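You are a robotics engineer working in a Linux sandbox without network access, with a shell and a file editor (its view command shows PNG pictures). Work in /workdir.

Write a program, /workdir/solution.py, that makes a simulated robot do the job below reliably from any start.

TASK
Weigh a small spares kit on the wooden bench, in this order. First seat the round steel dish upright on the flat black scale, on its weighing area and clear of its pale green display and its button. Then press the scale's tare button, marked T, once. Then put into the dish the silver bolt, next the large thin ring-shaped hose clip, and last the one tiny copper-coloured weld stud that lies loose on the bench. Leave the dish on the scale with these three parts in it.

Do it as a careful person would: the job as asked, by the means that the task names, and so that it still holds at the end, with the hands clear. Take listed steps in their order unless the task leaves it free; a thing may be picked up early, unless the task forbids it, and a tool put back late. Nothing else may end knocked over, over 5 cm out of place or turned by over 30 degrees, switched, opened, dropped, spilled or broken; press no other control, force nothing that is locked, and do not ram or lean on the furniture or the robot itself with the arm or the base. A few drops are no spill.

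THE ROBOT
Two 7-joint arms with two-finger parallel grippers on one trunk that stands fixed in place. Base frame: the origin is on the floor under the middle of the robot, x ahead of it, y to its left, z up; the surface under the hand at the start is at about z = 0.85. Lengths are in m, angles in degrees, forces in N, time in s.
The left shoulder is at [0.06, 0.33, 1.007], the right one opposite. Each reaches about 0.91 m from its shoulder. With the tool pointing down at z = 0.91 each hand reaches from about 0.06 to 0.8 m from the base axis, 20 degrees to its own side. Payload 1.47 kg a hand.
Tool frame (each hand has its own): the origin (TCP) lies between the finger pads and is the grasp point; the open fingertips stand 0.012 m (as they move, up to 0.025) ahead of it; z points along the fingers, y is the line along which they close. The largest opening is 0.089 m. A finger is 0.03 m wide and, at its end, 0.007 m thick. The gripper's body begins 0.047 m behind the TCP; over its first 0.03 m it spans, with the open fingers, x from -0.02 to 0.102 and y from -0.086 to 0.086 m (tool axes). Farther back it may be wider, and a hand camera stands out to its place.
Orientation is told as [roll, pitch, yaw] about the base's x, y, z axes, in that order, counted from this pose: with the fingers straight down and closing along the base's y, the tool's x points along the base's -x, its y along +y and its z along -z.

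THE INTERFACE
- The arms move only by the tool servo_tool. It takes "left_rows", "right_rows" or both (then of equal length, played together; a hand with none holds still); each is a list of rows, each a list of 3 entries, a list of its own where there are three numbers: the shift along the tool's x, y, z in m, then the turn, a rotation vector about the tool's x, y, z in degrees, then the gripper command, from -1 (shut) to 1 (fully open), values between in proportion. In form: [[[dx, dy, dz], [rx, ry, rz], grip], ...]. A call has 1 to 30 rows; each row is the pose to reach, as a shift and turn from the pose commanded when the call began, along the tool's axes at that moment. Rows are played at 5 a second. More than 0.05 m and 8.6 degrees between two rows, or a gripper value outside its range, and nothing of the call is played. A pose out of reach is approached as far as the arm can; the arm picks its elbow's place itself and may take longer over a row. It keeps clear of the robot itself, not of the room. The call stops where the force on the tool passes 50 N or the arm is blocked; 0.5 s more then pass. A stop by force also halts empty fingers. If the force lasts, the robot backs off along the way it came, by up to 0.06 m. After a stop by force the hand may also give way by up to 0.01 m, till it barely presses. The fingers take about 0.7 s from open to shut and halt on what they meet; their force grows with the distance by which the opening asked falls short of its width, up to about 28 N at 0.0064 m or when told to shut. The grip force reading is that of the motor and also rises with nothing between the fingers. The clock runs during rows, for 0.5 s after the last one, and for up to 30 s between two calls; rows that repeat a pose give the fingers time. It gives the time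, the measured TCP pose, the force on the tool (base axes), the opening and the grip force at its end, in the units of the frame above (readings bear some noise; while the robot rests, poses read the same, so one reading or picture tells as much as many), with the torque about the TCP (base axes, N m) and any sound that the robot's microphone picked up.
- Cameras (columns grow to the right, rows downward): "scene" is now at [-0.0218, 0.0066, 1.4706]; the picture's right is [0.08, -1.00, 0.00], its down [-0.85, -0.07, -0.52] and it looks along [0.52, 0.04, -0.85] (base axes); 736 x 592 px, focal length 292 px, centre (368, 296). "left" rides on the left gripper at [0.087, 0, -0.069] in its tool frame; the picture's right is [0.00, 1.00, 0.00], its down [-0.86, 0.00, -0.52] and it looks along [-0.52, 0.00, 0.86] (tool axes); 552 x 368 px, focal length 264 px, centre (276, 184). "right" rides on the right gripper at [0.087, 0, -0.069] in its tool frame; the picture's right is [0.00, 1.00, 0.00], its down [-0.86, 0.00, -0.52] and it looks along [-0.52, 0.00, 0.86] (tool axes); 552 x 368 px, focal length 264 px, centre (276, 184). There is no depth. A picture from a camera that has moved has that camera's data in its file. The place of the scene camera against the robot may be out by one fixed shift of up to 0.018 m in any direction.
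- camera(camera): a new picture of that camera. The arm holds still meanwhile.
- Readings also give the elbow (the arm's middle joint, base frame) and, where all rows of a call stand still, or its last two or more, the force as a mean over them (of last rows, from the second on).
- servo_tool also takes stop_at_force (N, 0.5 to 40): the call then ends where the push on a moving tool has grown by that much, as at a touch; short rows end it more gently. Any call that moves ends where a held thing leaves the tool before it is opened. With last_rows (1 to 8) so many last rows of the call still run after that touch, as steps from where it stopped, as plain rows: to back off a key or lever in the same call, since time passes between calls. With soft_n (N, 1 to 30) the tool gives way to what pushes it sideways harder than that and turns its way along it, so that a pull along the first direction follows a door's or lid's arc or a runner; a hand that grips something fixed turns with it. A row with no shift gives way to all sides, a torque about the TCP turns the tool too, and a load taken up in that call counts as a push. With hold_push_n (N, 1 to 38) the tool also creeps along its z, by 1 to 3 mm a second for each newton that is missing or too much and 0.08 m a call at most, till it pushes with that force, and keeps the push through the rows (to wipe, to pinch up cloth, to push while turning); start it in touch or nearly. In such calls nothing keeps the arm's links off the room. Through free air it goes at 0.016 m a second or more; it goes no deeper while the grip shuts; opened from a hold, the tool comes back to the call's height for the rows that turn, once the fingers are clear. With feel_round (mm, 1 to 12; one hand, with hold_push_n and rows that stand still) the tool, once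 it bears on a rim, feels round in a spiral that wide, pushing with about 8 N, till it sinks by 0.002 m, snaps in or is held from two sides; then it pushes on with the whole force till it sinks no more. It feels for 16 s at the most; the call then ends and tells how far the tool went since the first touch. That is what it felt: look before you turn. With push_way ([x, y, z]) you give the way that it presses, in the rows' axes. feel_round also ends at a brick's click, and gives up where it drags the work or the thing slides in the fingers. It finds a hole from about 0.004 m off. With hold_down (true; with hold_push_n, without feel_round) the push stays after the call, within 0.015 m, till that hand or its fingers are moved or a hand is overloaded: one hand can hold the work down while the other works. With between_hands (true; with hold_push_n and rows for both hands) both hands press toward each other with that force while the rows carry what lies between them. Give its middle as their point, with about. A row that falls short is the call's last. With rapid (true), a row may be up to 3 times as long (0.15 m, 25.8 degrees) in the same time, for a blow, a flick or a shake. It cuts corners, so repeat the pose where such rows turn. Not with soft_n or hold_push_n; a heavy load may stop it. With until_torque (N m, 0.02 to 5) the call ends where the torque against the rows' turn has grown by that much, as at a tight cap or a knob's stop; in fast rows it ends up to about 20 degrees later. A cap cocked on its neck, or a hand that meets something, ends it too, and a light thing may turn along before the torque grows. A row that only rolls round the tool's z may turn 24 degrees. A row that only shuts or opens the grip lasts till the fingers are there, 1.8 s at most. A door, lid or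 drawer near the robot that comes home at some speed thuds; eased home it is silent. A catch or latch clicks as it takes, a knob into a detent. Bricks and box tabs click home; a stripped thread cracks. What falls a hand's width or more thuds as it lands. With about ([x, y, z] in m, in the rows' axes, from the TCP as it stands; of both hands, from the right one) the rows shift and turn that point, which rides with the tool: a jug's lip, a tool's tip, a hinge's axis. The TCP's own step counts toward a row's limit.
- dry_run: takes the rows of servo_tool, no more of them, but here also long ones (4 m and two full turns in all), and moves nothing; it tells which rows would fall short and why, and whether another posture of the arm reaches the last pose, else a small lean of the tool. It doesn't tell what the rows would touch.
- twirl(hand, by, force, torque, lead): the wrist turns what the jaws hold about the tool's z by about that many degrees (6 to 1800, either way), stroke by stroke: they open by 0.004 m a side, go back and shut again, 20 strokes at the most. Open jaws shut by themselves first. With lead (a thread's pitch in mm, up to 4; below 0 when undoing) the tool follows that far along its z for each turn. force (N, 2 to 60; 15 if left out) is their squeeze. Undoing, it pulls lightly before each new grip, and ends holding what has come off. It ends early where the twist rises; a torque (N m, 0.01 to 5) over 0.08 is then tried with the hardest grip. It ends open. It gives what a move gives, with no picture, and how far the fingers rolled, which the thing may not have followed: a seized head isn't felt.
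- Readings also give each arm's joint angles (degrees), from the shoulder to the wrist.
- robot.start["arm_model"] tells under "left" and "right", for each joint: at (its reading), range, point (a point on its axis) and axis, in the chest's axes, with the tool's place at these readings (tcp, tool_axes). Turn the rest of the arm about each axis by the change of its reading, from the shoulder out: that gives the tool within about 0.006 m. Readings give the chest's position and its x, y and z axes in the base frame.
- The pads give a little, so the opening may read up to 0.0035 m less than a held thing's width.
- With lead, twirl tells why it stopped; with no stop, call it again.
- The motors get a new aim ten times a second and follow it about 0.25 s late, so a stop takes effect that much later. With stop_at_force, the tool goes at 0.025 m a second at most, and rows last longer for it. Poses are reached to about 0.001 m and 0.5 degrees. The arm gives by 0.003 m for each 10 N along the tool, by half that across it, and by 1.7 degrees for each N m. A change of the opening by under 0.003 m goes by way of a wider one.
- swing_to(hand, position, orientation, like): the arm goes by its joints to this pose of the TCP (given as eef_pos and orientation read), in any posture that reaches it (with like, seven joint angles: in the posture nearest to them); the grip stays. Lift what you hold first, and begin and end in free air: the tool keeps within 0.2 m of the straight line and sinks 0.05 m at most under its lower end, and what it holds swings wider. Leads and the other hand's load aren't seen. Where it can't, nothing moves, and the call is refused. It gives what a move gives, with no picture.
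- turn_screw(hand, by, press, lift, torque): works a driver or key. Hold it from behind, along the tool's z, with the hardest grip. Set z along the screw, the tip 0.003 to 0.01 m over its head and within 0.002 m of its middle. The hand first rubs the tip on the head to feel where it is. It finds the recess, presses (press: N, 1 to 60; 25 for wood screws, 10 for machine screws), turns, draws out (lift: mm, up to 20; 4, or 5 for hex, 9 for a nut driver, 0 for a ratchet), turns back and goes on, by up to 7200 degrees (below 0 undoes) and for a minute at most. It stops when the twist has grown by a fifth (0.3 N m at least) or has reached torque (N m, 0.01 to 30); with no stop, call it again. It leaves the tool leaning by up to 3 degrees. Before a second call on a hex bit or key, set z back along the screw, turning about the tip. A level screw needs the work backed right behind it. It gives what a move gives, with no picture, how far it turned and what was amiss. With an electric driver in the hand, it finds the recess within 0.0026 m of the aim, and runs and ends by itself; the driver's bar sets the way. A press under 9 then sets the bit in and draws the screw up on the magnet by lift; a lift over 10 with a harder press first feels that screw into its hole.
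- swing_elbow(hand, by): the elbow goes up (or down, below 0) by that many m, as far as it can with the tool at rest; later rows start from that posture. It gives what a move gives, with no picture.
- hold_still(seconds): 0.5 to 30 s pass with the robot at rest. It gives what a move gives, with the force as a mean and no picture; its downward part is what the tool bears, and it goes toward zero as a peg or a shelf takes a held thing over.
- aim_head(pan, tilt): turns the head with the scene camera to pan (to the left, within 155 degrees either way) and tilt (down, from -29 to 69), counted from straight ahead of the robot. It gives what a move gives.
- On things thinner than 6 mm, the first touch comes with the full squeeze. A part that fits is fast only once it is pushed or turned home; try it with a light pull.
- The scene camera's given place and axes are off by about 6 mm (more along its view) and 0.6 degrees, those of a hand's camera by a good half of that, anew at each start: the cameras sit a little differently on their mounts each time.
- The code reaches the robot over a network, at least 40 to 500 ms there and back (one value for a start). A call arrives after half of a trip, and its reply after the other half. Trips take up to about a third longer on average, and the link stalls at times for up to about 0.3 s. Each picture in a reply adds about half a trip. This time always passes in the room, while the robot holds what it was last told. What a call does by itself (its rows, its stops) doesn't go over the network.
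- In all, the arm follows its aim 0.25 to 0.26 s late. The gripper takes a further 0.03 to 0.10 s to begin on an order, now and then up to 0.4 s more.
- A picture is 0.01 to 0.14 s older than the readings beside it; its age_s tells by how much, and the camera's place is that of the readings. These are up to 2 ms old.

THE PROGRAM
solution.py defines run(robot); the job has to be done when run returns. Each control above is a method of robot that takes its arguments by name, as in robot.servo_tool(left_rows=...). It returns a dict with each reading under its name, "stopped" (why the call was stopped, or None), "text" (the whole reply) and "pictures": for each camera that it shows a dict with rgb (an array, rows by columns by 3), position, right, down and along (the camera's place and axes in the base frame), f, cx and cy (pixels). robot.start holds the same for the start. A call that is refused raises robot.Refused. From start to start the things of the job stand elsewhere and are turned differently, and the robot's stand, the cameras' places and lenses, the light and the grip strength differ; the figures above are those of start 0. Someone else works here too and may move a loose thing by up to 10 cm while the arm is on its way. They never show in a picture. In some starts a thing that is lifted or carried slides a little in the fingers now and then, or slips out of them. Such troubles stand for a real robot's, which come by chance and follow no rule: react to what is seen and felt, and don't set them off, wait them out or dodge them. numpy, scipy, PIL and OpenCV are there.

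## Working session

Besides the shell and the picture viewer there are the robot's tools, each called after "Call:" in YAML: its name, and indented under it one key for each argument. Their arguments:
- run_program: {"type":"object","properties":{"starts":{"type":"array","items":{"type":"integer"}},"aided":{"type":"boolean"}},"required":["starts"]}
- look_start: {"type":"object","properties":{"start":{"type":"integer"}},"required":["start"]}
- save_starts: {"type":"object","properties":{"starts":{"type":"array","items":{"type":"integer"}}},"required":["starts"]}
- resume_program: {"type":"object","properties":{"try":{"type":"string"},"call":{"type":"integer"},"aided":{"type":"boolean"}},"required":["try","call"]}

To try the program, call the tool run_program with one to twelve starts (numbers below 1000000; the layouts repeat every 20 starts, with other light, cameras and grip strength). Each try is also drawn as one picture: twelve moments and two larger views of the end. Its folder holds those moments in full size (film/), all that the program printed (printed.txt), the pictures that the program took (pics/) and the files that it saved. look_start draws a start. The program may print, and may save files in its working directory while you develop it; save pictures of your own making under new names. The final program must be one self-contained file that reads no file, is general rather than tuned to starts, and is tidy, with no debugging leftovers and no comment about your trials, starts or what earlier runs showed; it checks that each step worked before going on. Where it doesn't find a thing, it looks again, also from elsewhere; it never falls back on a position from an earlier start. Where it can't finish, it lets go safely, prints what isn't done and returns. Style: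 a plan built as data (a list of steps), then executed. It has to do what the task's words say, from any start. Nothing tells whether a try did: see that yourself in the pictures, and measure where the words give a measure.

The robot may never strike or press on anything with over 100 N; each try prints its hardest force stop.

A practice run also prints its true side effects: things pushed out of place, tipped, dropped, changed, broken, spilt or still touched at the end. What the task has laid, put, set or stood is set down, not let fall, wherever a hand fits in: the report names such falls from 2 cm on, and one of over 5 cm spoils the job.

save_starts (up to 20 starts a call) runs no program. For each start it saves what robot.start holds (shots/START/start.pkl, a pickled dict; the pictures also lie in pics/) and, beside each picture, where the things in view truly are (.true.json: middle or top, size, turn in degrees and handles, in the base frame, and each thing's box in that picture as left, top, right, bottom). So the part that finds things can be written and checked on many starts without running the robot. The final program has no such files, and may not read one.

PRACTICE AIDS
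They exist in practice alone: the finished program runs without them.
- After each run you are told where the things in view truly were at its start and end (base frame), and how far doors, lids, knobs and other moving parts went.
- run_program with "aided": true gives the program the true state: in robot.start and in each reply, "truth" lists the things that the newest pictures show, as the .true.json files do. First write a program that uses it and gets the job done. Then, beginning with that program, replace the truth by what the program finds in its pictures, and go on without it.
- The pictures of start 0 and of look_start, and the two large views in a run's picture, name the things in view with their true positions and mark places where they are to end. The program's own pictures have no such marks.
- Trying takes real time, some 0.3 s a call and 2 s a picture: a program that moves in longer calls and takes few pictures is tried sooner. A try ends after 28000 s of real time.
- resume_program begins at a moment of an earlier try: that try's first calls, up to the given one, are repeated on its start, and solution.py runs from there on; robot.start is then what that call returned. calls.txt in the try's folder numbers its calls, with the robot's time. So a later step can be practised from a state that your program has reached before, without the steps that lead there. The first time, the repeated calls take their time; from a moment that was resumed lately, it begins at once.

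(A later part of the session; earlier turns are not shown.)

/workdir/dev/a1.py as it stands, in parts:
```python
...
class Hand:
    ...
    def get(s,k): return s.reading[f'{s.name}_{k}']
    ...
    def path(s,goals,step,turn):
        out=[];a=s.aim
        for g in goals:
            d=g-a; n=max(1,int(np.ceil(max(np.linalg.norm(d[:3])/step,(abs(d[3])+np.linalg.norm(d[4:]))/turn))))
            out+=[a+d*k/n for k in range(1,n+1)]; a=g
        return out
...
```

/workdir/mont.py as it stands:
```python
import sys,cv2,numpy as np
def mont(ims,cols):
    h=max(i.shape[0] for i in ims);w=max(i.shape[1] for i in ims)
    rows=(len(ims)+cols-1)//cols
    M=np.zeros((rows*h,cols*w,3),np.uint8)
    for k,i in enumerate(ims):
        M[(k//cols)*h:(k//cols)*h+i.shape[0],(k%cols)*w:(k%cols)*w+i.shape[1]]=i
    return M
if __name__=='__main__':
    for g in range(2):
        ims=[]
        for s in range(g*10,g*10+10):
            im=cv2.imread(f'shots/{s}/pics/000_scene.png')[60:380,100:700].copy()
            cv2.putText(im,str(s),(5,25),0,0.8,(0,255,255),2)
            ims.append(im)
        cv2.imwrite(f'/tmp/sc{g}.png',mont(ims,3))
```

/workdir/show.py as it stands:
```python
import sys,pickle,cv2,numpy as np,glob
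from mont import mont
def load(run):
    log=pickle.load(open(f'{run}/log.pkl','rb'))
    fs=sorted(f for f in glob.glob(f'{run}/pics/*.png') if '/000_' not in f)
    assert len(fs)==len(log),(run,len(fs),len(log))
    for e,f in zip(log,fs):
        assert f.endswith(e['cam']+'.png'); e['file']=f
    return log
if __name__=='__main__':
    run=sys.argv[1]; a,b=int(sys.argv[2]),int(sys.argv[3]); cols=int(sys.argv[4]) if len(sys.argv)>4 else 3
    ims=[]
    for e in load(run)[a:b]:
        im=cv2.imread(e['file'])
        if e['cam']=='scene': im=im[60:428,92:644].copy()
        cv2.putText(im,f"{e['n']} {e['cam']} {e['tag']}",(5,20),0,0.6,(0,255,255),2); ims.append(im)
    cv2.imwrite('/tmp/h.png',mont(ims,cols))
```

```bash
cd /workdir; cat > dev/vis0.py <<'E'
import sys; sys.path.insert(0,'/workdir')
import numpy as np, cv2, glob
from show import load
from mont import mont
def rgb(e): return cv2.imread(e['file'])[...,::-1].copy()
def project(pic,P):
    d=P-pic['position']; z=d@pic['along']
    return pic['cx']+pic['f']*(d@pic['right'])/z, pic['cy']+pic['f']*(d@pic['down'])/z
def ortho(e,c,half,res,z,im=None,yaw=0):
    n=[int(h/res) for h in half]
    a,b=np.meshgrid(np.arange(-n[1],n[1]+1)*res,np.arange(-n[0],n[0]+1)*res)
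    u,v=-b,-a; cs,sn=np.cos(np.radians(yaw)),np.sin(np.radians(yaw))
    P=np.dstack([c[0]+cs*u-sn*v,c[1]+sn*u+cs*v,np.full(a.shape,z)])
    U,V=project(e['pic'],P)
    return cv2.remap(rgb(e) if im is None else im,(U-0.5).astype('f4'),(V-0.5).astype('f4'),cv2.INTER_CUBIC)
def tr(e,n):
    for t in e['truth'] or []:
        if t['name']==n: return t
RUNS=sorted(glob.glob('/workdir/runs/005_*')+glob.glob('/workdir/runs/006_*'))
E
cat > /tmp/t.py <<'E'
import sys; sys.path.insert(0,'/workdir/dev')
from vis0 import *
rows=[]
for name,half,res,z in [('weld stud',0.02,0.0004,0.853),('hose clip',0.04,0.0008,0.856),('bolt',0.04,0.0008,0.858)]:
    for tag in ['survey',name,name+' low']:
        ims=[]
        for r in RUNS:
            log=load(r); best=None
            for e in log:
                t=tr(e,name)
                if e['tag']==tag and t:
                    d=np.linalg.norm(np.array(t['centre'])-e['pic']['position'])
                    if best is None or d<best[0]: best=(d,e,t)
            ims.append(ortho(best[1],best[2]['centre'],(half,half),res,z)[:100,:100] if best else np.zeros((100,100,3),np.uint8))
        rows+=ims
cv2.imwrite('/tmp/h.png',cv2.resize(mont(rows,len(RUNS)),None,fx=1.3,fy=1.3)[...,::-1])
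E
python3 /tmp/t.py
```

```text
(no output)
```

View /tmp/h.png

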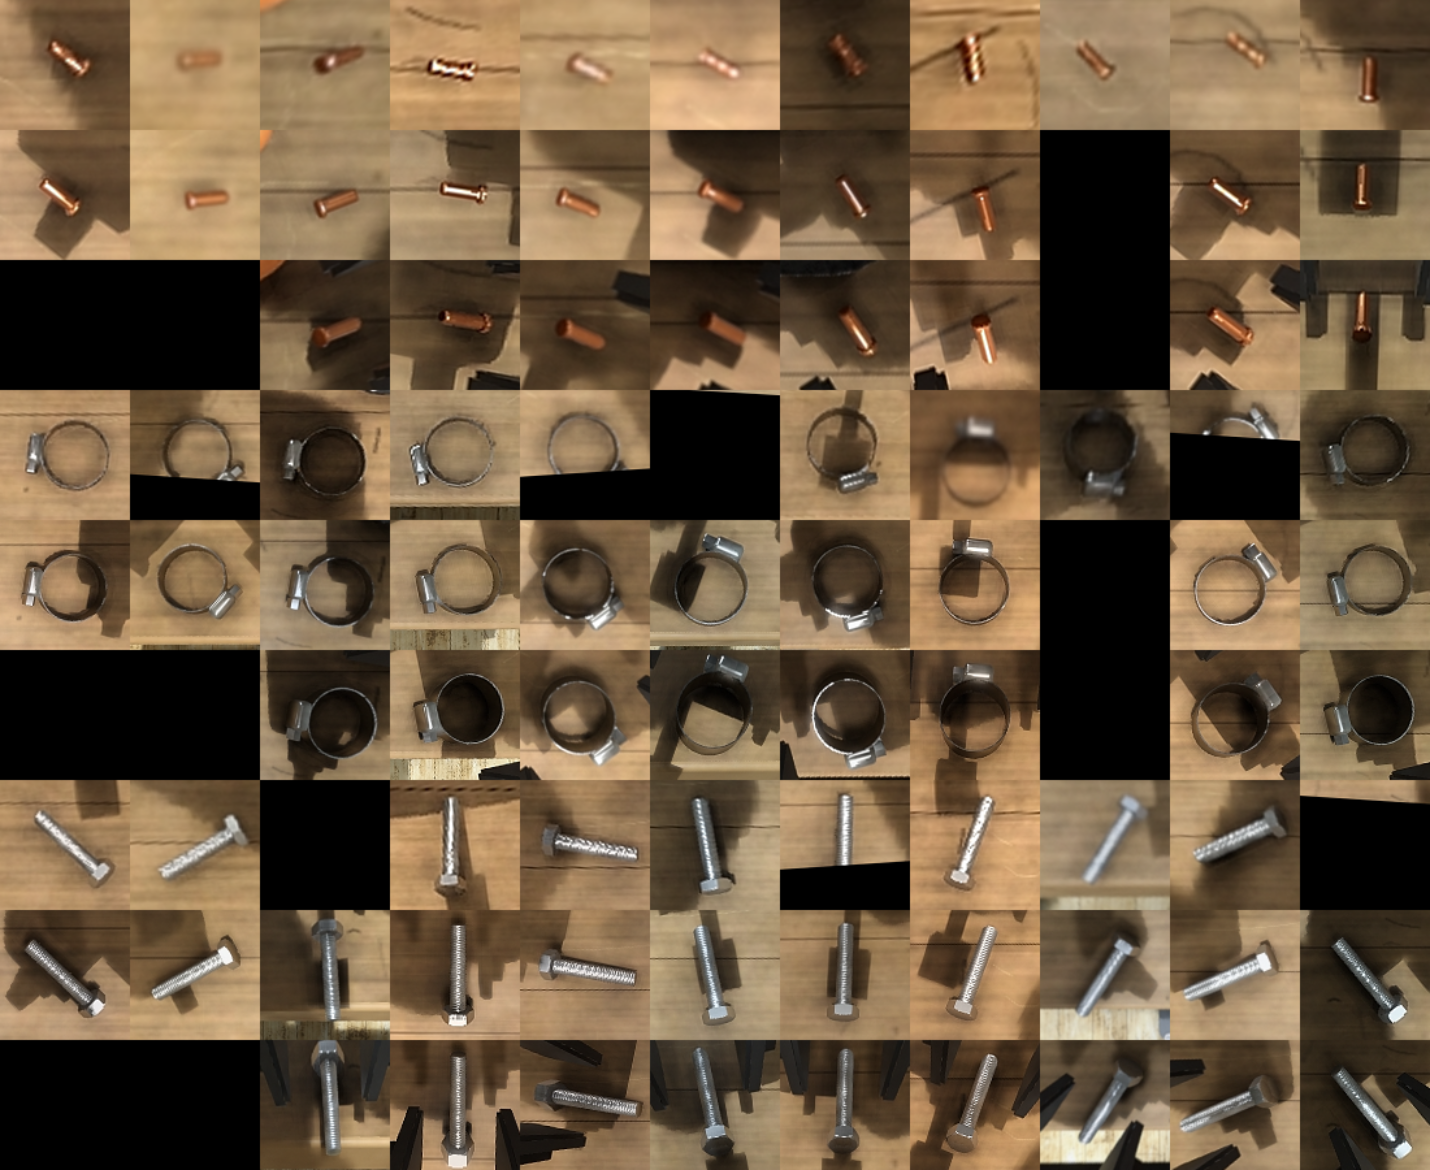

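```bash
cd /workdir; cat > /tmp/t.py <<'E'
import sys; sys.path.insert(0,'/workdir/dev')
from vis0 import *
ims=[]
for r,k in [('006_start10',3),('006_start7',3),('006_start5',1),('006_start4',4)]:
    e=load('runs/'+r)[k]; im=rgb(e).astype('f4')
    im=cv2.GaussianBlur(im,(0,0),0.7)
    L=np.log(im+8)
    a=L[...,0]-L[...,1]; b=L[...,1]-L[...,2]; w=a+b
    wm=np.median(w[:230]); am=np.median(a[:230]); print(r,wm,am,np.median(b[:230]))
    grey=np.clip((wm-w)/wm,-0.2,1.2)
    red=np.clip((a-am)/0.3,-0.2,1.2)
    ims+=[rgb(e)]+[cv2.cvtColor(((x+0.2)/1.4*255).astype('u1'),cv2.COLOR_GRAY2RGB) for x in (grey,red)]
cv2.imwrite('/tmp/h.png',mont(ims,3)[...,::-1])
E
python3 /tmp/t.py
```

```text
006_start10 0.45701027 0.1655469 0.29223657
006_start7 0.41636467 0.15414214 0.26448536
006_start5 0.58787155 0.24004722 0.34529138
006_start4 0.510813 0.21463585 0.29465222
```

View /tmp/h.png

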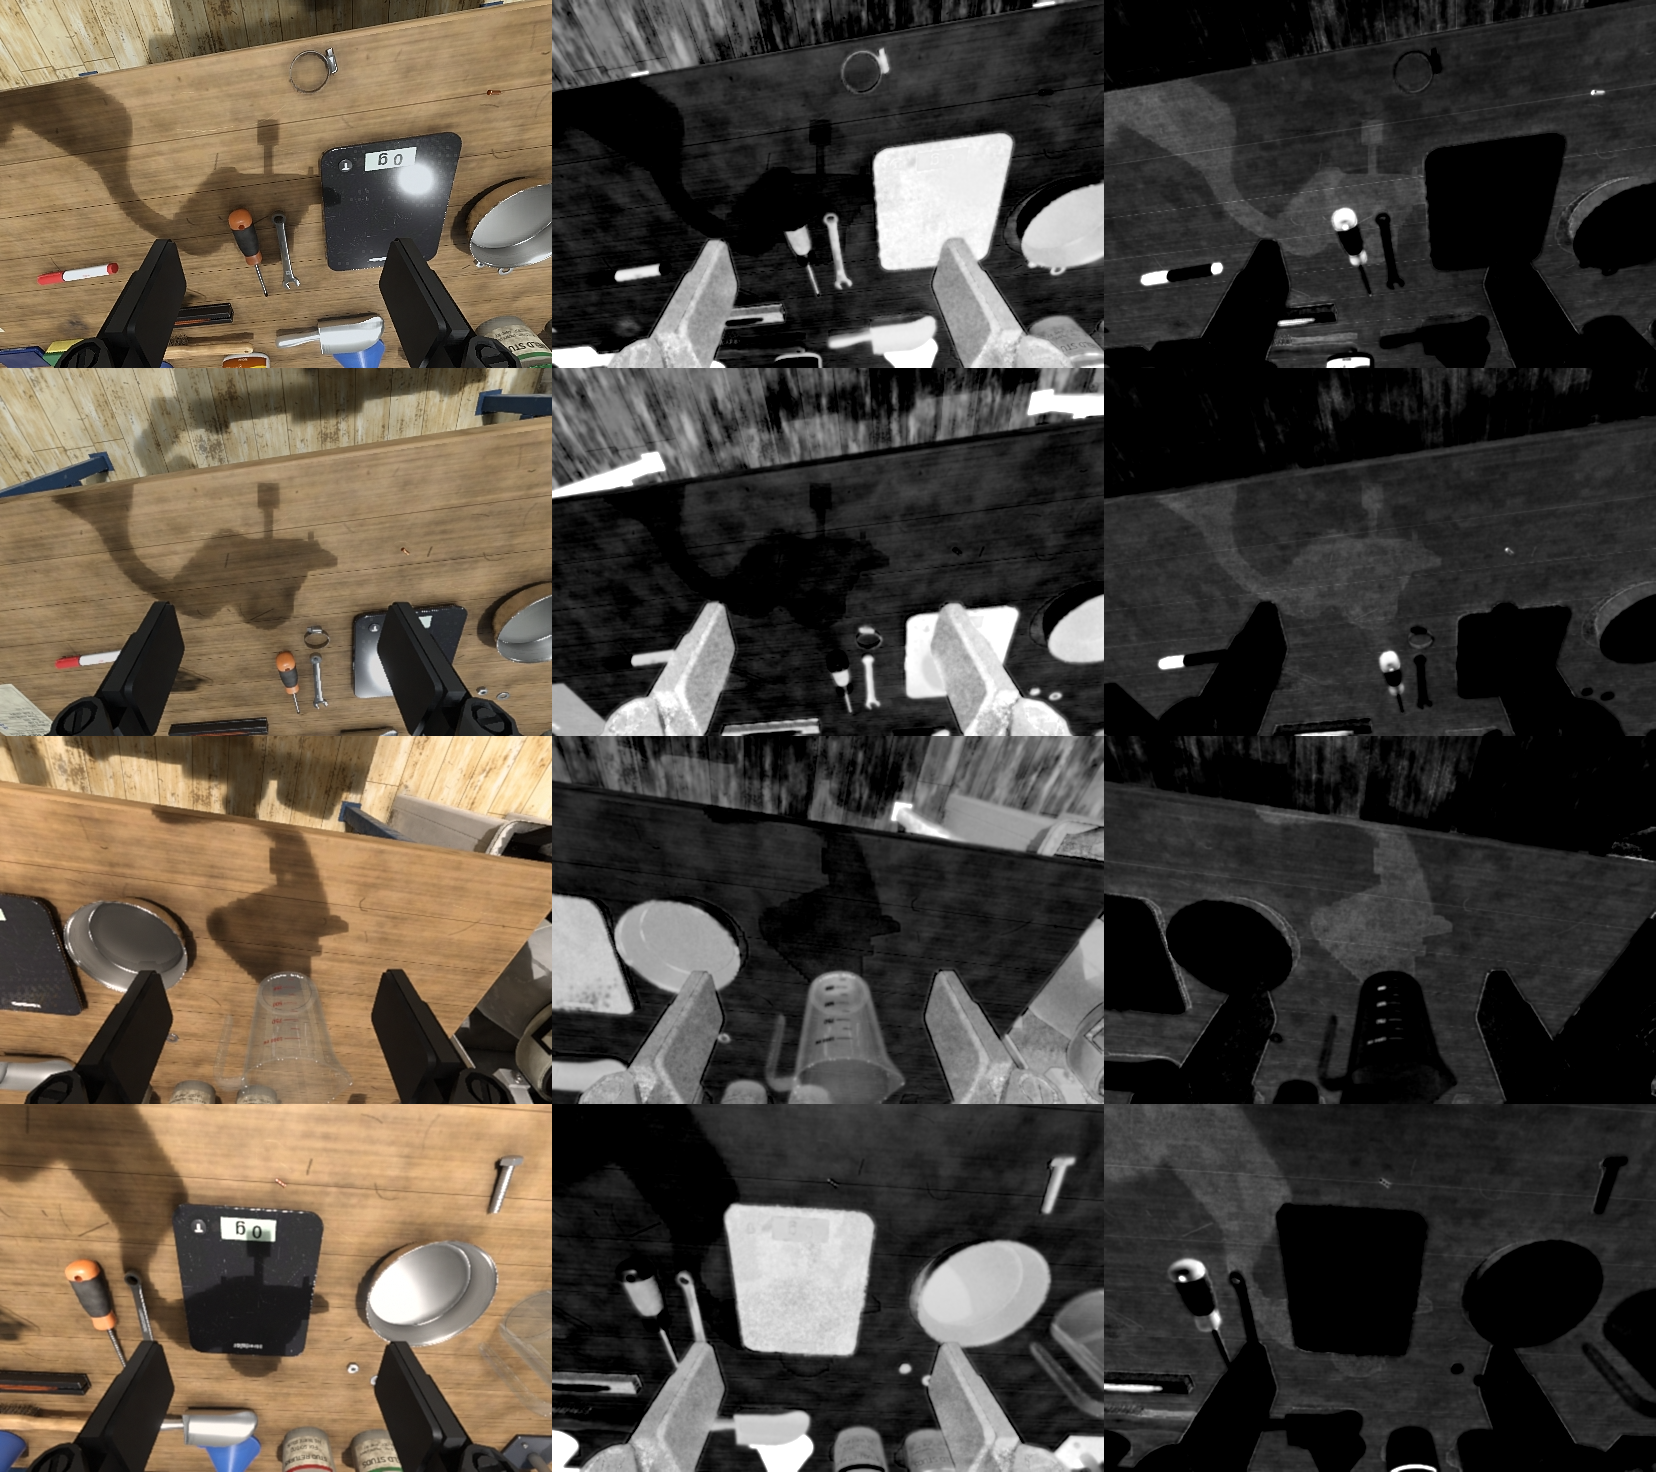

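```bash
cd /workdir; cat > /tmp/t.py <<'E'
import sys; sys.path.insert(0,'/workdir/dev')
from vis0 import *
acc=[];ref=None;sh=[]
for r in RUNS:
    for e in load(r):
        if e['tag']=='scale':
            t=tr(e,'parts scale')
            o=ortho(e,t['centre'],(0.13,0.11),0.0005,0.868)
            g=o.mean(2).astype('f4')
            if ref is None: ref=g[390:480,120:380]
            m=cv2.matchTemplate(g,ref,cv2.TM_CCOEFF_NORMED); y,x=np.unravel_index(m.argmax(),m.shape)
            sh.append((x-120,y-390)); acc.append(np.roll(o,(390-y,120-x),(0,1)))
print(sh,np.mean(sh,0))
M=np.median(acc,0).astype('u1'); g=M.mean(2)
n,lab,st,ce=cv2.connectedComponentsWithStats((g>150).astype('u1'))
for i in range(1,n):
    if 30<st[i,4]<9000: x,y,w,h,a=st[i]; print('blob x',(260-y+0.5)*.5,(260-y-h+0.5)*.5,'y',(220-x+.5)*.5,(220-x-w+.5)*.5,a)
w=np.log(M[...,0]+8.)-np.log(M[...,2]+8.); ins=w<0.25
print('rows',(260-np.where(ins[:,220])[0][[0,-1]])*.5,'cols',(220-np.where(ins[260])[0][[0,-1]])*.5)
def tips(w): return float(np.interp(w,[0,0.01,0.02,0.04,0.06,0.075,0.089],[0.0243,0.025,0.0254,0.0242,0.0211,0.0172,0.0122]))
ims=[M[76:]]
log=load('runs/006_start3')
for tag in ['survey','bolt','hose clip','weld stud','weld stud held']:
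    e=[e for e in log if e['tag']==tag][0]; im=rgb(e); W=e['width']
    pic=dict(position=np.array([0.087,0,-0.069]),right=np.array([0,1.,0]),down=np.array([-0.856,0,-0.517]),along=np.array([-0.517,0,0.856]),f=263.6,cx=276,cy=184)
    for s in (1,-1):
        P=np.array([(x,s*(W/2+y),tips(W)+z) for x in (-0.02,0.02) for y,z in [(-0.005,0.005),(0.014,0.005),(-0.005,-0.06),(0.05,-0.045)]])
        u,v=project(pic,P); cv2.polylines(im,[cv2.convexHull(np.c_[u,v].astype('i4'))],True,(0,255,0))
    ims.append(im)
cv2.imwrite('/tmp/h.png',mont(ims,3)[...,::-1])
E
python3 /tmp/t.py
```

```text
[(np.int64(0), np.int64(0)), (np.int64(4), np.int64(5)), (np.int64(4), np.int64(-1)), (np.int64(5), np.int64(0)), (np.int64(-8), np.int64(-1)), (np.int64(0), np.int64(4)), (np.int64(1), np.int64(4)), (np.int64(1), np.int64(2)), (np.int64(-3), np.int64(-2)), (np.int64(-2), np.int64(-2)), (np.int64(-9), np.int64(-4)), (np.int64(0), np.int64(3)), (np.int64(-3), np.int64(-2))] [-0.76923077  0.46153846]
blob x 93.25 89.75 y -3.75 -9.25 50
blob x 93.25 89.25 y -11.25 -16.75 38
blob x -72.25 -97.25 y 29.25 -31.75 4897
blob x -77.25 -88.25 y 10.75 6.25 170
blob x -79.25 -88.75 y -52.75 -61.25 143
blob x -80.25 -88.25 y -7.25 -12.25 127
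rows [ 110.  -108.5] cols [ 83.  -84.5]
```

View /tmp/h.png

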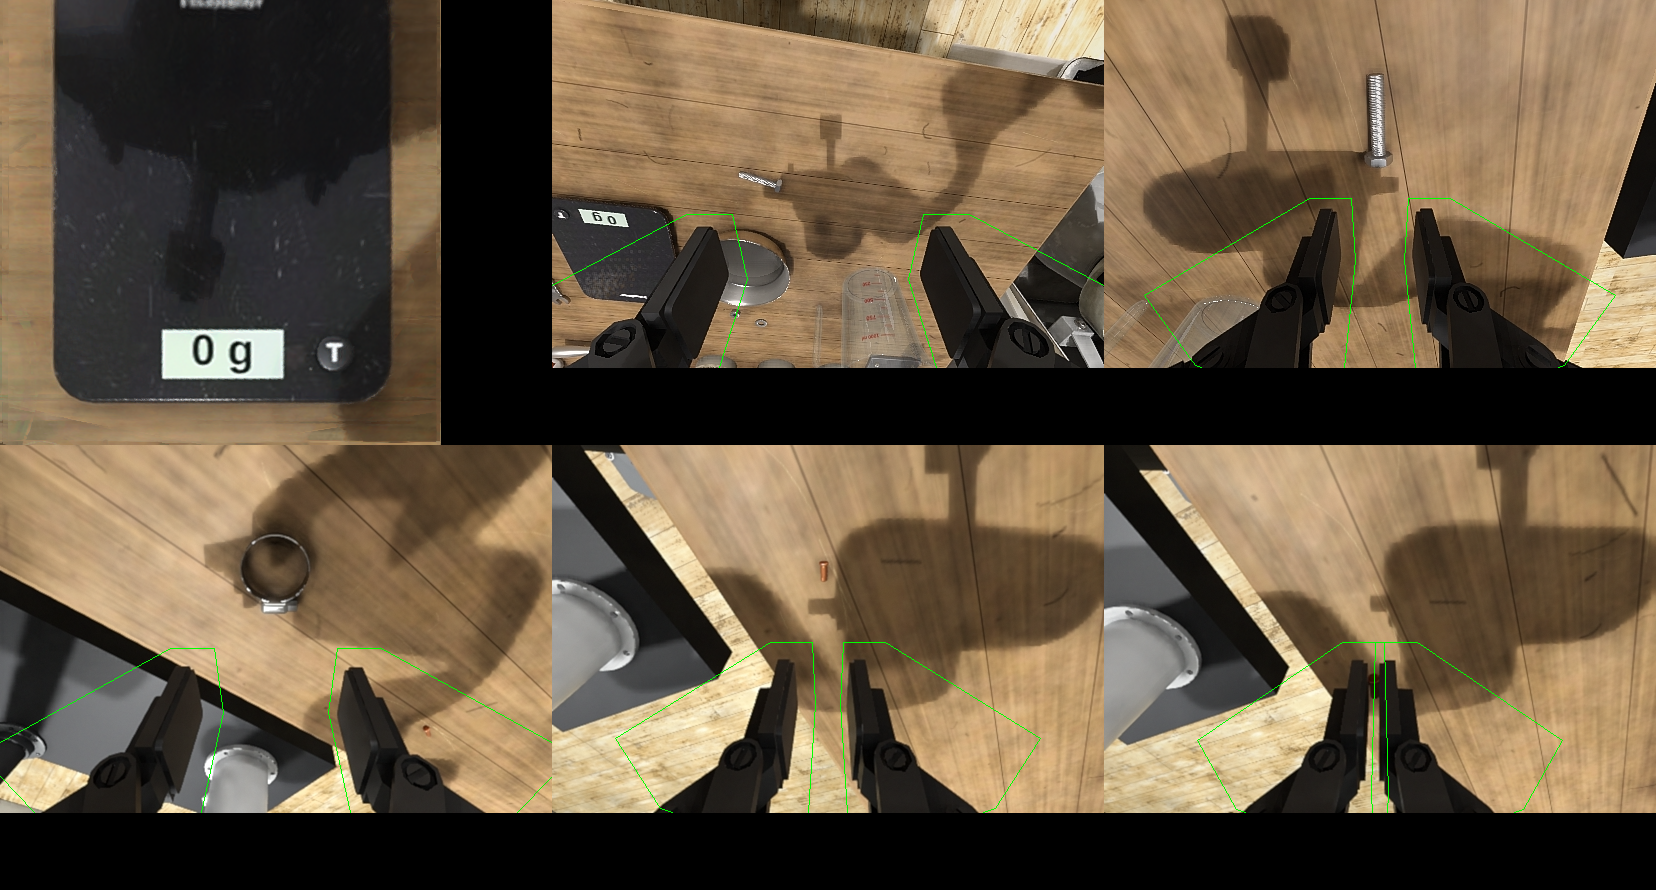

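```bash
cd /workdir; cat > dev/p1_head.py <<'E'
"""Weigh a spares kit: seat the dish on the scale, tare, then add the bolt, the hose clip and the weld stud.

Lengths are in m and angles in degrees, in the robot's base frame. Things are found in the hand
cameras' pictures, by laying a picture flat on the plane of the thing and matching its shape there.
"""
from collections import namedtuple

import cv2
import numpy as np
from scipy.spatial.transform import Rotation

BENCH = 0.85
WORK_AREA = np.array([[0.24, -0.56], [0.84, 0.50]])

# The scale's own frame has x from the display toward the weighing area.
SCALE_TOP = BENCH + 0.018
SCALE_HALF, SCALE_CORNER = (0.110, 0.084), 0.020
PAN, DISPLAY, BUTTON = (0.018, 0.0), (-0.086, 0.0), (-0.086, -0.055)
DISPLAY_HALF = (0.0125, 0.0305)
BUTTON_TOP = SCALE_TOP + 0.003

DISH_RADIUS, DISH_HEIGHT, DISH_FLOOR = 0.0735, 0.042, 0.014
DISH_WALL_SLOPE = 21.0
CLIP_RADIUS = 0.0205

FULL_OPENING = 0.089
FINGER_HALF_WIDTH, FINGER_THICKNESS = 0.015, 0.007


# ---------------------------------------------------------------- geometry

def unit(angle):
    return np.array([np.cos(np.radians(angle)), np.sin(np.radians(angle))])


def bearing(vector):
    return np.degrees(np.arctan2(vector[1], vector[0]))


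def wrap(angle, period=360.0):
    return (angle + period / 2) % period - period / 2


def distance(a, b):
    return float(np.hypot(a[0] - b[0], a[1] - b[1]))


def ramp(values, low, high):
    return np.clip((values - low) / (high - low), 0, 1)


def box(a, b, half, centre=(0.0, 0.0), corner=0.0):
    """Signed distance of the points (a, b) from a rounded rectangle, negative inside."""
    da, db = np.abs(a - centre[0]) - half[0] + corner, np.abs(b - centre[1]) - half[1] + corner
    return np.hypot(np.maximum(da, 0), np.maximum(db, 0)) + np.minimum(np.maximum(da, db), 0) - corner


def fingertip_reach(opening):
    """How far the fingertips stand ahead of the TCP."""
    return float(np.interp(opening, [0.0, 0.02, 0.04, 0.06, 0.075, FULL_OPENING],
                           [0.0243, 0.0254, 0.0242, 0.0211, 0.0172, 0.0122]))


class Sighting(namedtuple("Sighting", "xy yaw score base")):
    """Where a thing was seen, how it is turned, how well it matched and the height it stands on."""

    def point(self, local):
        return self.xy + local[0] * unit(self.yaw) + local[1] * unit(self.yaw + 90)

    def local(self, x, y):
        dx, dy = x - self.xy[0], y - self.xy[1]
        cos, sin = unit(self.yaw)
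        return cos * dx + sin * dy, cos * dy - sin * dx
E
cat > dev/p2_vision.py <<'E'


# ---------------------------------------------------------------- pictures

HAND_CAMERA = {"position": np.array([0.087, 0.0, -0.069]), "right": np.array([0.0, 1.0, 0.0]),
               "down": np.array([-0.856, 0.0, -0.517]), "along": np.array([-0.517, 0.0, 0.856])}


def project(camera, points):
    """Column, row and depth of points in a camera's picture."""
    offsets = points - camera["position"]
    depth = offsets @ camera["along"]
    scale = camera["f"] / np.maximum(depth, 1e-3)
    return (camera["cx"] - 0.5 + scale * (offsets @ camera["right"]),
            camera["cy"] - 0.5 + scale * (offsets @ camera["down"]), depth)


class View:
    """A hand camera's picture, with maps of how each pixel's colour differs from the bench's wood."""

    def __init__(self, picture, opening):
        self.camera = picture
        self.rgb = np.asarray(picture["rgb"], np.float32)
        self.seen = self.past_fingers(opening)
        logs = np.log(cv2.GaussianBlur(self.rgb, (0, 0), 0.6) + 8)
        red_green, green_blue = logs[..., 0] - logs[..., 1], logs[..., 1] - logs[..., 2]
        warmth = red_green + green_blue
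        wood = self.wood_pixels(warmth)
        grey = 1 - warmth / max(np.median(warmth[wood]), 0.2)
        red = red_green - green_blue * np.median(red_green[wood]) / max(np.median(green_blue[wood]), 0.1)
        light = logs[..., 1] - np.percentile(logs[..., 1][wood], 75)
        self.maps = {"grey": grey, "red": red, "light": light}

    def past_fingers(self, opening):
        seen = np.ones(self.rgb.shape[:2], np.uint8)
        outline = [(-0.004, 0.004), (0.011, 0.004), (-0.004, -0.06), (0.04, -0.065)]
        for side in (1, -1):
            corners = np.array([(x, side * (opening / 2 + y), fingertip_reach(opening) + z)
                                for x in (-0.019, 0.019) for y, z in outline])
            columns, rows, _ = project({**self.camera, **HAND_CAMERA}, corners)
            cv2.fillConvexPoly(seen, cv2.convexHull(np.c_[columns, rows].astype(np.int32)), 0)
        return seen

    def wood_pixels(self, warmth):
        """Rows and columns of a sample of the warm-coloured pixels that show the middle of the bench."""
        sheet = Sheet(self, (0.6, 0.0), (0.22, 0.45), 0.004, BENCH)
        rows, columns = (np.round(index[sheet.seen]).astype(int) for index in (sheet.rows, sheet.columns))
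        warm = warmth[rows, columns] > 0.22
        if warm.sum() < 100:
            return np.nonzero(warmth >= np.percentile(warmth, 80))
        return rows[warm], columns[warm]


class Sheet:
    """A view laid flat on a level plane. Rows run along the direction yaw, columns to the left of it."""

    def __init__(self, view, centre, half, cell, height, yaw=0.0):
        self.view, self.cell = view, cell
        a, b = np.meshgrid(*(np.arange(-round(h / cell), round(h / cell) + 1) * cell for h in half), indexing="ij")
        cos, sin = unit(yaw)
        self.x, self.y = centre[0] + cos * a - sin * b, centre[1] + sin * a + cos * b
        columns, rows, depth = project(view.camera, np.dstack([self.x, self.y, np.full(a.shape, height)]))
        self.columns, self.rows = columns.astype(np.float32), rows.astype(np.float32)
        self.seen = (cv2.remap(view.seen, self.columns, self.rows, cv2.INTER_NEAREST) > 0) & (depth > 0.02)

    def sample(self, image):
        return cv2.remap(image.astype(np.float32), self.columns, self.rows, cv2.INTER_LINEAR,
                         borderMode=cv2.BORDER_REPLICATE)

    def raw(self, name):
        return self.sample(self.view.maps[name])

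    def blur(self, image, sigma):
        return cv2.GaussianBlur(image, (0, 0), sigma / self.cell)

    def layer(self, name):
        """Evidence from 0 to 1 for one kind of surface; 0.5 where the view shows nothing."""
        if name == "edge":
            return self.edges() * self.seen[..., None]
        evidence = {"steel": lambda: ramp(self.raw("grey"), 0.3, 0.65),
                    "bare": lambda: ramp(self.raw("grey"), 0.65, 0.3),
                    "bright": lambda: ramp(self.raw("light"), -0.9, -0.5),
                    "dark": lambda: ramp(self.raw("light"), -0.5, -0.9)}[name]()
        return np.where(self.seen, evidence, 0.5).astype(np.float32)

    def edges(self):
        """Edge strength from 0 to 1, as a vector at twice the angle of the edge's normal."""
        along = across = power = 0
        for name, gain in (("light", 1.0), ("grey", 2.0)):
            da, db = np.gradient(gain * self.raw(name), self.cell / 0.001)
            along, across, power = along + da * da - db * db, across + 2 * da * db, power + da * da + db * db
        along, across, power = (self.blur(image, 0.0008) for image in (along, across, power))
        return np.dstack([along, across]) / (power + 0.06 ** 2)[..., None]


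# ---------------------------------------------------------------- shapes

# A stencil lists, for points (a, b) in a thing's own frame, which layer is expected where.
# The band is how far to either side of an outline the evidence is gathered.

def between(values, low, high):
    return (values > low) & (values <= high)


def scale_stencil(a, b, band):
    body = box(a, b, SCALE_HALF, corner=SCALE_CORNER)
    display = box(a, b, DISPLAY_HALF, DISPLAY)
    return [("steel", between(body, -band, 0)), ("bare", between(body, 0, band)),
            ("bright", between(display, -min(band, 0.005), 0)), ("dark", between(display, 0, min(band, 0.01)))]


def dish_stencil(a, b, band):
    rim = np.hypot(a, b) - DISH_RADIUS
    return [("steel", rim < 0), ("steel", between(rim, -band, 0)), ("edge", np.abs(rim) < 0.001)]


def bolt_stencil(a, b, band):
    shank, head = box(a, b, (0.025, 0.005), (-0.004, 0)), box(a, b, (0.004, 0.009), (0.025, 0))
    around = between(np.minimum(shank, head), 0.001, 0.001 + band)
    return [("steel", shank < 0), ("steel", head < 0), ("bare", around & (b > 0) & (a < 0.018)),
            ("bare", around & (b < 0) & (a < 0.018)), ("bare", around & (np.abs(a) > 0.029))]


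def clip_stencil(a, b, band):
    ring = np.hypot(a, b) - CLIP_RADIUS
    housing = box(a, b, (0.0035, 0.009), (0.025, 0))
    return [("edge", (np.abs(ring) < 0.001) & (a < 0.017)), ("steel", housing < 0), ("bare", ring < -0.008),
            ("bare", between(ring, 0.004, 0.004 + band) & (housing > 0.008))]


Shape = namedtuple("Shape", "stencil radius height cell yaw_step band least_score")
SCALE = Shape(scale_stencil, 0.150, SCALE_TOP - BENCH, 0.004, 6, 0.016, 0.6)
DISH = Shape(dish_stencil, 0.076, DISH_HEIGHT, 0.0015, 360, 0.010, 0.6)
BOLT = Shape(bolt_stencil, 0.038, 0.009, 0.002, 10, 0.006, 0.6)
CLIP = Shape(clip_stencil, 0.034, 0.011, 0.0012, 20, 0.006, 0.6)


def match(view, shape, base, centre, half, cell, yaws, band):
    """For each place in a window: its x and y, the shape's best score there and the yaw that gave it."""
    margin = int(np.ceil(shape.radius / cell))
    sheet = Sheet(view, centre, [(round(h / cell) + margin) * cell for h in half], cell, base + shape.height)
    inner = np.s_[margin:-margin, margin:-margin]
    x, y = np.mgrid[-margin:margin + 1, -margin:margin + 1] * cell
    normals = np.dstack([np.cos(2 * np.arctan2(y, x)), np.sin(2 * np.arctan2(y, x))])
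    layers, scores = {}, []
    for yaw in yaws:
        cos, sin = unit(yaw)
        terms = []
        for name, mask in shape.stencil(cos * x + sin * y, cos * y - sin * x, band):
            if name not in layers:
                layers[name] = sheet.layer(name).astype(np.float32)
            weights = (normals * mask[..., None] if name == "edge" else mask) / mask.sum()
            terms.append(cv2.matchTemplate(layers[name], weights.astype(np.float32), cv2.TM_CCORR))
        scores.append((np.mean(terms, 0) + np.min(terms, 0)) / 2)
    return sheet.x[inner], sheet.y[inner], np.max(scores, 0) * sheet.seen[inner], np.asarray(yaws)[np.argmax(scores, 0)]


def peaks(x, y, scores, least, apart, most=3):
    """Indices of the highest scores that lie well apart."""
    scores, found = scores.copy(), []
    while len(found) < most and scores.max() >= least:
        found.append(np.unravel_index(scores.argmax(), scores.shape))
        scores[np.hypot(x - x[found[-1]], y - y[found[-1]]) < apart] = -1
    return found


def window(view, near, reach):
    """Centre and half size of the part of the work area to search."""
    if near is None:
        near, reach = view.camera["position"][:2] + 0.2 * view.camera["along"][:2], 0.32
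    low, high = np.clip([np.subtract(near, reach), np.add(near, reach)], *WORK_AREA)
    return (low + high) / 2, (high - low) / 2


def find_shape(view, shape, near=None, reach=0.12, base=BENCH):
    """Sightings of a shape, best first: a coarse search, then a fine fit at each peak."""
    x, y, scores, yaws = match(view, shape, base, *window(view, near, reach), shape.cell,
                               np.arange(0, 360, shape.yaw_step), shape.band)
    found = []
    for peak in peaks(x, y, scores, shape.least_score, 0.03):
        turns = np.linspace(-0.75, 0.75, 13) * shape.yaw_step if shape.yaw_step < 360 else np.zeros(1)
        fx, fy, fit, fine_yaws = match(view, shape, base, (x[peak], y[peak]), (2.5 * shape.cell,) * 2,
                                       min(shape.cell / 2, 0.001), yaws[peak] + turns, 0.004)
        best = np.unravel_index(fit.argmax(), fit.shape)
        found.append(Sighting(np.array([fx[best], fy[best]]), float(fine_yaws[best]), float(scores[peak]), base))
    return found


def find_stud(view, near=None, reach=0.12, base=BENCH):
    """Sightings of a small blob that is redder than all around it, best first."""
    sheet = Sheet(view, *window(view, near, reach), 0.0008, base + 0.003)
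    red = sheet.raw("red")
    a, b = np.mgrid[-20:21, -20:21] * sheet.cell
    around = between(np.hypot(a, b), 0.011, 0.016).astype(np.float32)
    core = sheet.blur(red, 0.0015)
    contrast = core - cv2.dilate(core, around.astype(np.uint8))
    bare = cv2.filter2D(sheet.layer("bare") * ramp(sheet.raw("grey"), 0.4, 0.2), -1, around / around.sum())
    scores = contrast * sheet.seen * ramp(bare, 0.2, 0.8)
    found = []
    for peak in peaks(sheet.x, sheet.y, scores, 0.01, 0.02):
        close = np.hypot(sheet.x - sheet.x[peak], sheet.y - sheet.y[peak]) < 0.012
        weights = np.maximum(red[close] - core[peak] + 0.65 * contrast[peak], 0) + 1e-9
        points = np.c_[sheet.x[close], sheet.y[close]]
        spread, directions = np.linalg.eigh(np.cov(points.T, aweights=weights))
        found.append(Sighting(np.average(points, 0, weights), bearing(directions[:, 1]), float(scores[peak]), base))
    return found
E
cat > dev/evalv.py <<'E'
import sys,time; sys.path.insert(0,'/workdir/dev')
from vis0 import *
exec(open('/workdir/dev/p1_head.py').read()+open('/workdir/dev/p2_vision.py').read())
cv2.setNumThreads(1)
def mk(e): return View({**e['pic'],'rgb':rgb(e)},e['width'])
def visible(v,c,r):
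    s=Sheet(v,c[:2],(r,r),r/6,c[2]); m=np.hypot(s.x-c[0],s.y-c[1])<=r
    return s.seen[m].mean()
K={'scale':('parts scale',0.1,0,360),'dish':('steel parts dish',0.07,0,1),'bolt':('bolt',0.03,180,360),'clip':('hose clip',0.027,90,360),'stud':('weld stud',0.012,0,180)}
def detect(kind,v,base):
    if kind=='stud': return find_stud(v)
    return find_shape(v,{'scale':SCALE,'dish':DISH,'bolt':BOLT,'clip':CLIP}[kind]._replace(least_score=0.4),base=base)
def one(a):
    kind,r,tags=a; name,rad,off,per=K[kind]; out=[]
    for i,e in enumerate(load(r)):
        if e['cam']=='scene' or not any(e['tag']==t or (t.endswith('*') and e['tag'].startswith(t[:-1])) for t in tags): continue
        v=mk(e); t=tr(e,name) or e['known'].get(name)
        if t is None: continue
        c=np.array(t['centre']); base=SCALE_TOP if kind=='dish' and c[2]>0.885 else BENCH
        if kind in('bolt','clip','stud') and c[2]>0.865: vis=0
        else: vis=visible(v,c,rad)
        t0=time.time(); f=detect(kind,v,base); dt=time.time()-t0
        hit=[s for s in f if distance(s.xy,c)<0.018]; fp=[s for s in f if distance(s.xy,c)>=0.018 and (kind not in('scale','dish') or distance(s.xy,c)>0.05)]
        h=hit[0] if hit else None
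        out.append(dict(r=r.split('/')[-1],i=i,tag=e['tag'],vis=vis,rng=np.linalg.norm(c-e['pic']['position']),score=h.score if h else 0,err=(h.xy-c[:2]) if h else None,
             dyaw=wrap(h.yaw-t['yaw']-off-(90 if kind=='scale' else 0),per) if h else None,fp=fp[0] if fp else None,dt=dt))
    return out
if __name__=='__main__':
    from multiprocessing import Pool
    kind=sys.argv[1]; tags=sys.argv[2].split(','); runs=sorted(sum([glob.glob('/workdir/runs/'+g+'_*') for g in sys.argv[3].split(',')],[])) if len(sys.argv)>3 else RUNS
    R=sum(Pool(2).map(one,[(kind,r,tags) for r in runs]),[])
    for tag in sorted(set(x['tag'] for x in R)):
        X=[x for x in R if x['tag']==tag and x['vis']>0.85]
        if not X: continue
        H=[x for x in X if x['err'] is not None]
        sc=np.array([x['score'] for x in X]); er=np.array([np.hypot(*x['err']) for x in H] or [0])*1000; dy=np.abs([x['dyaw'] for x in H] or [0])
        print(f"{kind} {tag:16s} n={len(X)} score p0/10/50 {np.percentile(sc,[0,10,50]).round(3)} err mm p50/90/100 {np.percentile(er,[50,90,100]).round(1)} yaw {np.percentile(dy,[50,90,100]).round(1)} dt {np.mean([x['dt'] for x in X]):.2f}")
    print(' worst:',[(x['r'],x['i'],round(x['score'],3),round(x['rng'],2)) for x in sorted([x for x in R if x['vis']>0.85],key=lambda x:x['score'])[:5]])
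    print(' false:',[(x['r'],x['i'],round(x['fp'].score,3),x['fp'].xy.round(2).tolist()) for x in sorted([x for x in R if x['fp']],key=lambda x:-x['fp'].score)[:6]])
E
sed -i 's/np.float64//' dev/evalv.py; python3 dev/evalv.py scale "survey,scale,before tare,after*" ; python3 dev/evalv.py dish "survey,scale,dish,dish seated,before tare,after*"; python3 dev/evalv.py bolt "survey,bolt,bolt low"; python3 dev/evalv.py clip "survey,hose clip,hose clip low";  python3 dev/evalv.py stud "survey,weld stud,weld stud low"
```

```text
scale after bolt       n=11 score p0/10/50 [0.612 0.632 0.696] err mm p50/90/100 [ 2.6  4.5 11.6] yaw [0.  0.  4.5] dt 1.57
scale after hose clip  n=10 score p0/10/50 [0.607 0.636 0.727] err mm p50/90/100 [2.1 7.9 9.6] yaw [0.  3.4 6.8] dt 1.59
scale after tare       n=11 score p0/10/50 [0.632 0.68  0.727] err mm p50/90/100 [2.1 4.6 4.9] yaw [0.  1.5 3. ] dt 1.50
scale after weld stud  n=10 score p0/10/50 [0.647 0.663 0.741] err mm p50/90/100 [2.2 3.3 4. ] yaw [0.  0.3 3. ] dt 1.63
scale before tare      n=11 score p0/10/50 [0.636 0.657 0.73 ] err mm p50/90/100 [1.9 4.9 5.4] yaw [0. 0. 0.] dt 1.47
scale scale            n=13 score p0/10/50 [0.826 0.837 0.874] err mm p50/90/100 [2.1 4.3 4.4] yaw [0.8 0.8 0.8] dt 1.52
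scale survey           n=20 score p0/10/50 [0.673 0.807 0.869] err mm p50/90/100 [3.2 5.1 7.3] yaw [ 0.8  0.8 10.5] dt 1.61
 worst: [('006_start4', 39, 0.607, np.float64(0.23)), ('006_start4', 26, 0.612, np.float64(0.23)), ('006_start8', 18, 0.632, np.float64(0.23)), ('006_start3', 16, 0.632, np.float64(0.23)), ('006_start3', 14, 0.636, np.float64(0.23))]
 false: [('006_start7', 13, 0.644, [0.76, -0.04]), ('006_start5', 4, 0.639, [0.41, -0.14]), ('006_start3', 16, 0.637, [0.71, -0.06]), ('005_start2', 11, 0.633, [0.76, 0.02]), ('005_start2', 32, 0.632, [0.76, 0.02]), ('006_start3', 14, 0.63, [0.71, -0.06])]
dish after bolt       n=11 score p0/10/50 [0.724 0.725 0.841] err mm p50/90/100 [3.2 4.4 5.7] yaw [0. 0. 0.] dt 0.17
dish after hose clip  n=10 score p0/10/50 [0.719 0.74  0.83 ] err mm p50/90/100 [2.9 4.6 5.3] yaw [0. 0. 0.] dt 0.17
dish after tare       n=11 score p0/10/50 [0.735 0.766 0.837] err mm p50/90/100 [3.1 4.9 5.9] yaw [0. 0. 0.] dt 0.17
dish after weld stud  n=10 score p0/10/50 [0.747 0.758 0.834] err mm p50/90/100 [2.5 3.9 5.2] yaw [0. 0. 0.] dt 0.17
dish before tare      n=11 score p0/10/50 [0.73  0.764 0.84 ] err mm p50/90/100 [2.7 4.1 5.4] yaw [0. 0. 0.] dt 0.17
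dish dish             n=16 score p0/10/50 [0.698 0.74  0.847] err mm p50/90/100 [2.1 4.2 5. ] yaw [0. 0. 0.] dt 0.12
dish dish seated      n=11 score p0/10/50 [0.694 0.744 0.806] err mm p50/90/100 [2.6 4.7 5.9] yaw [0. 0. 0.] dt 0.17
dish scale            n=3 score p0/10/50 [0.654 0.656 0.665] err mm p50/90/100 [2.6 3.1 3.2] yaw [0. 0. 0.] dt 0.14
dish survey           n=21 score p0/10/50 [0.595 0.721 0.808] err mm p50/90/100 [4.6 6.8 7.6] yaw [0. 0. 0.] dt 0.17
 worst: [('006_start10', 3, 0.595, np.float64(0.5)), ('006_start10', 5, 0.654, np.float64(0.33)), ('006_start3', 5, 0.665, np.float64(0.31)), ('006_start5', 3, 0.666, np.float64(0.45)), ('006_start9', 5, 0.682, np.float64(0.33))]
 false: [('006_start7', 4, 0.558, [0.68, -0.04]), ('005_start2', 2, 0.547, [0.68, 0.03]), ('005_start0', 5, 0.526, [0.52, -0.04]), ('006_start5', 4, 0.526, [0.58, -0.13]), ('006_start7', 5, 0.525, [0.69, -0.04]), ('005_start2', 5, 0.523, [0.7, 0.02])]
bolt bolt             n=12 score p0/10/50 [0.689 0.716 0.782] err mm p50/90/100 [3.8 5.  5.5] yaw [  2.6   5.  178.5] dt 0.62
bolt survey           n=22 score p0/10/50 [0.7   0.715 0.817] err mm p50/90/100 [ 4.6  6.6 10.7] yaw [2.2 4.2 4.8] dt 0.65
 worst: [('006_start6', 14, 0.689, np.float64(0.17)), ('006_start6', 4, 0.7, np.float64(0.31)), ('006_start10', 1, 0.708, np.float64(0.33)), ('006_start7', 14, 0.713, np.float64(0.17)), ('006_start6', 2, 0.713, np.float64(0.35))]
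 false: [('006_start9', 4, 0.821, [0.63, -0.19]), ('006_start1', 4, 0.815, [0.6, -0.24]), ('006_start5', 4, 0.808, [0.61, -0.29]), ('006_start4', 2, 0.799, [0.61, -0.24]), ('006_start3', 3, 0.799, [0.66, -0.22]), ('006_start7', 3, 0.796, [0.71, -0.19])]
clip hose clip        n=12 score p0/10/50 [0.809 0.83  0.864] err mm p50/90/100 [5.4 8.  8.7] yaw [178.  179.4 179.5] dt 1.37
clip hose clip low    n=9 score p0/10/50 [0.862 0.872 0.891] err mm p50/90/100 [6.8 7.2 8.2] yaw [177.5 179.6 180. ] dt 1.35
clip survey           n=23 score p0/10/50 [0.657 0.767 0.831] err mm p50/90/100 [ 5.5  9.3 10.5] yaw [175.  178.5 180. ] dt 1.38
 worst: [('006_start6', 2, 0.657, np.float64(0.35)), ('006_start7', 4, 0.752, np.float64(0.4)), ('006_start7', 2, 0.761, np.float64(0.46)), ('005_start2', 1, 0.792, np.float64(0.33)), ('006_start5', 3, 0.797, np.float64(0.32))]
 false: [('005_start0', 3, 0.876, [0.51, -0.24]), ('006_start10', 3, 0.851, [0.51, -0.29]), ('006_start1', 3, 0.816, [0.57, -0.3]), ('006_start8', 3, 0.805, [0.6, -0.29]), ('006_start5', 3, 0.762, [0.57, -0.34]), ('006_start9', 3, 0.742, [0.59, -0.24])]
stud survey           n=31 score p0/10/50 [0.034 0.054 0.087] err mm p50/90/100 [3.4 5.2 8.6] yaw [ 4.2  9.5 20.6] dt 0.19
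stud weld stud        n=11 score p0/10/50 [0.067 0.07  0.114] err mm p50/90/100 [2.6 3.5 3.6] yaw [2.3 4.3 5.7] dt 0.19
stud weld stud low    n=8 score p0/10/50 [0.094 0.099 0.114] err mm p50/90/100 [2.4 3.6 3.6] yaw [1.3 5.2 6.2] dt 0.20
 worst: [('006_start7', 1, 0.034, np.float64(0.46)), ('006_start8', 3, 0.039, np.float64(0.44)), ('006_start8', 4, 0.054, np.float64(0.33)), ('005_start2', 3, 0.054, np.float64(0.41)), ('006_start8', 2, 0.065, np.float64(0.31))]
 false: [('006_start10', 4, 0.257, [0.52, -0.31]), ('006_start9', 4, 0.21, [0.61, -0.26]), ('006_start1', 27, 0.203, [0.57, -0.3]), ('006_start9', 3, 0.191, [0.62, -0.24]), ('006_start4', 3, 0.177, [0.61, -0.3]), ('006_start4', 48, 0.174, [0.6, -0.36])]
```

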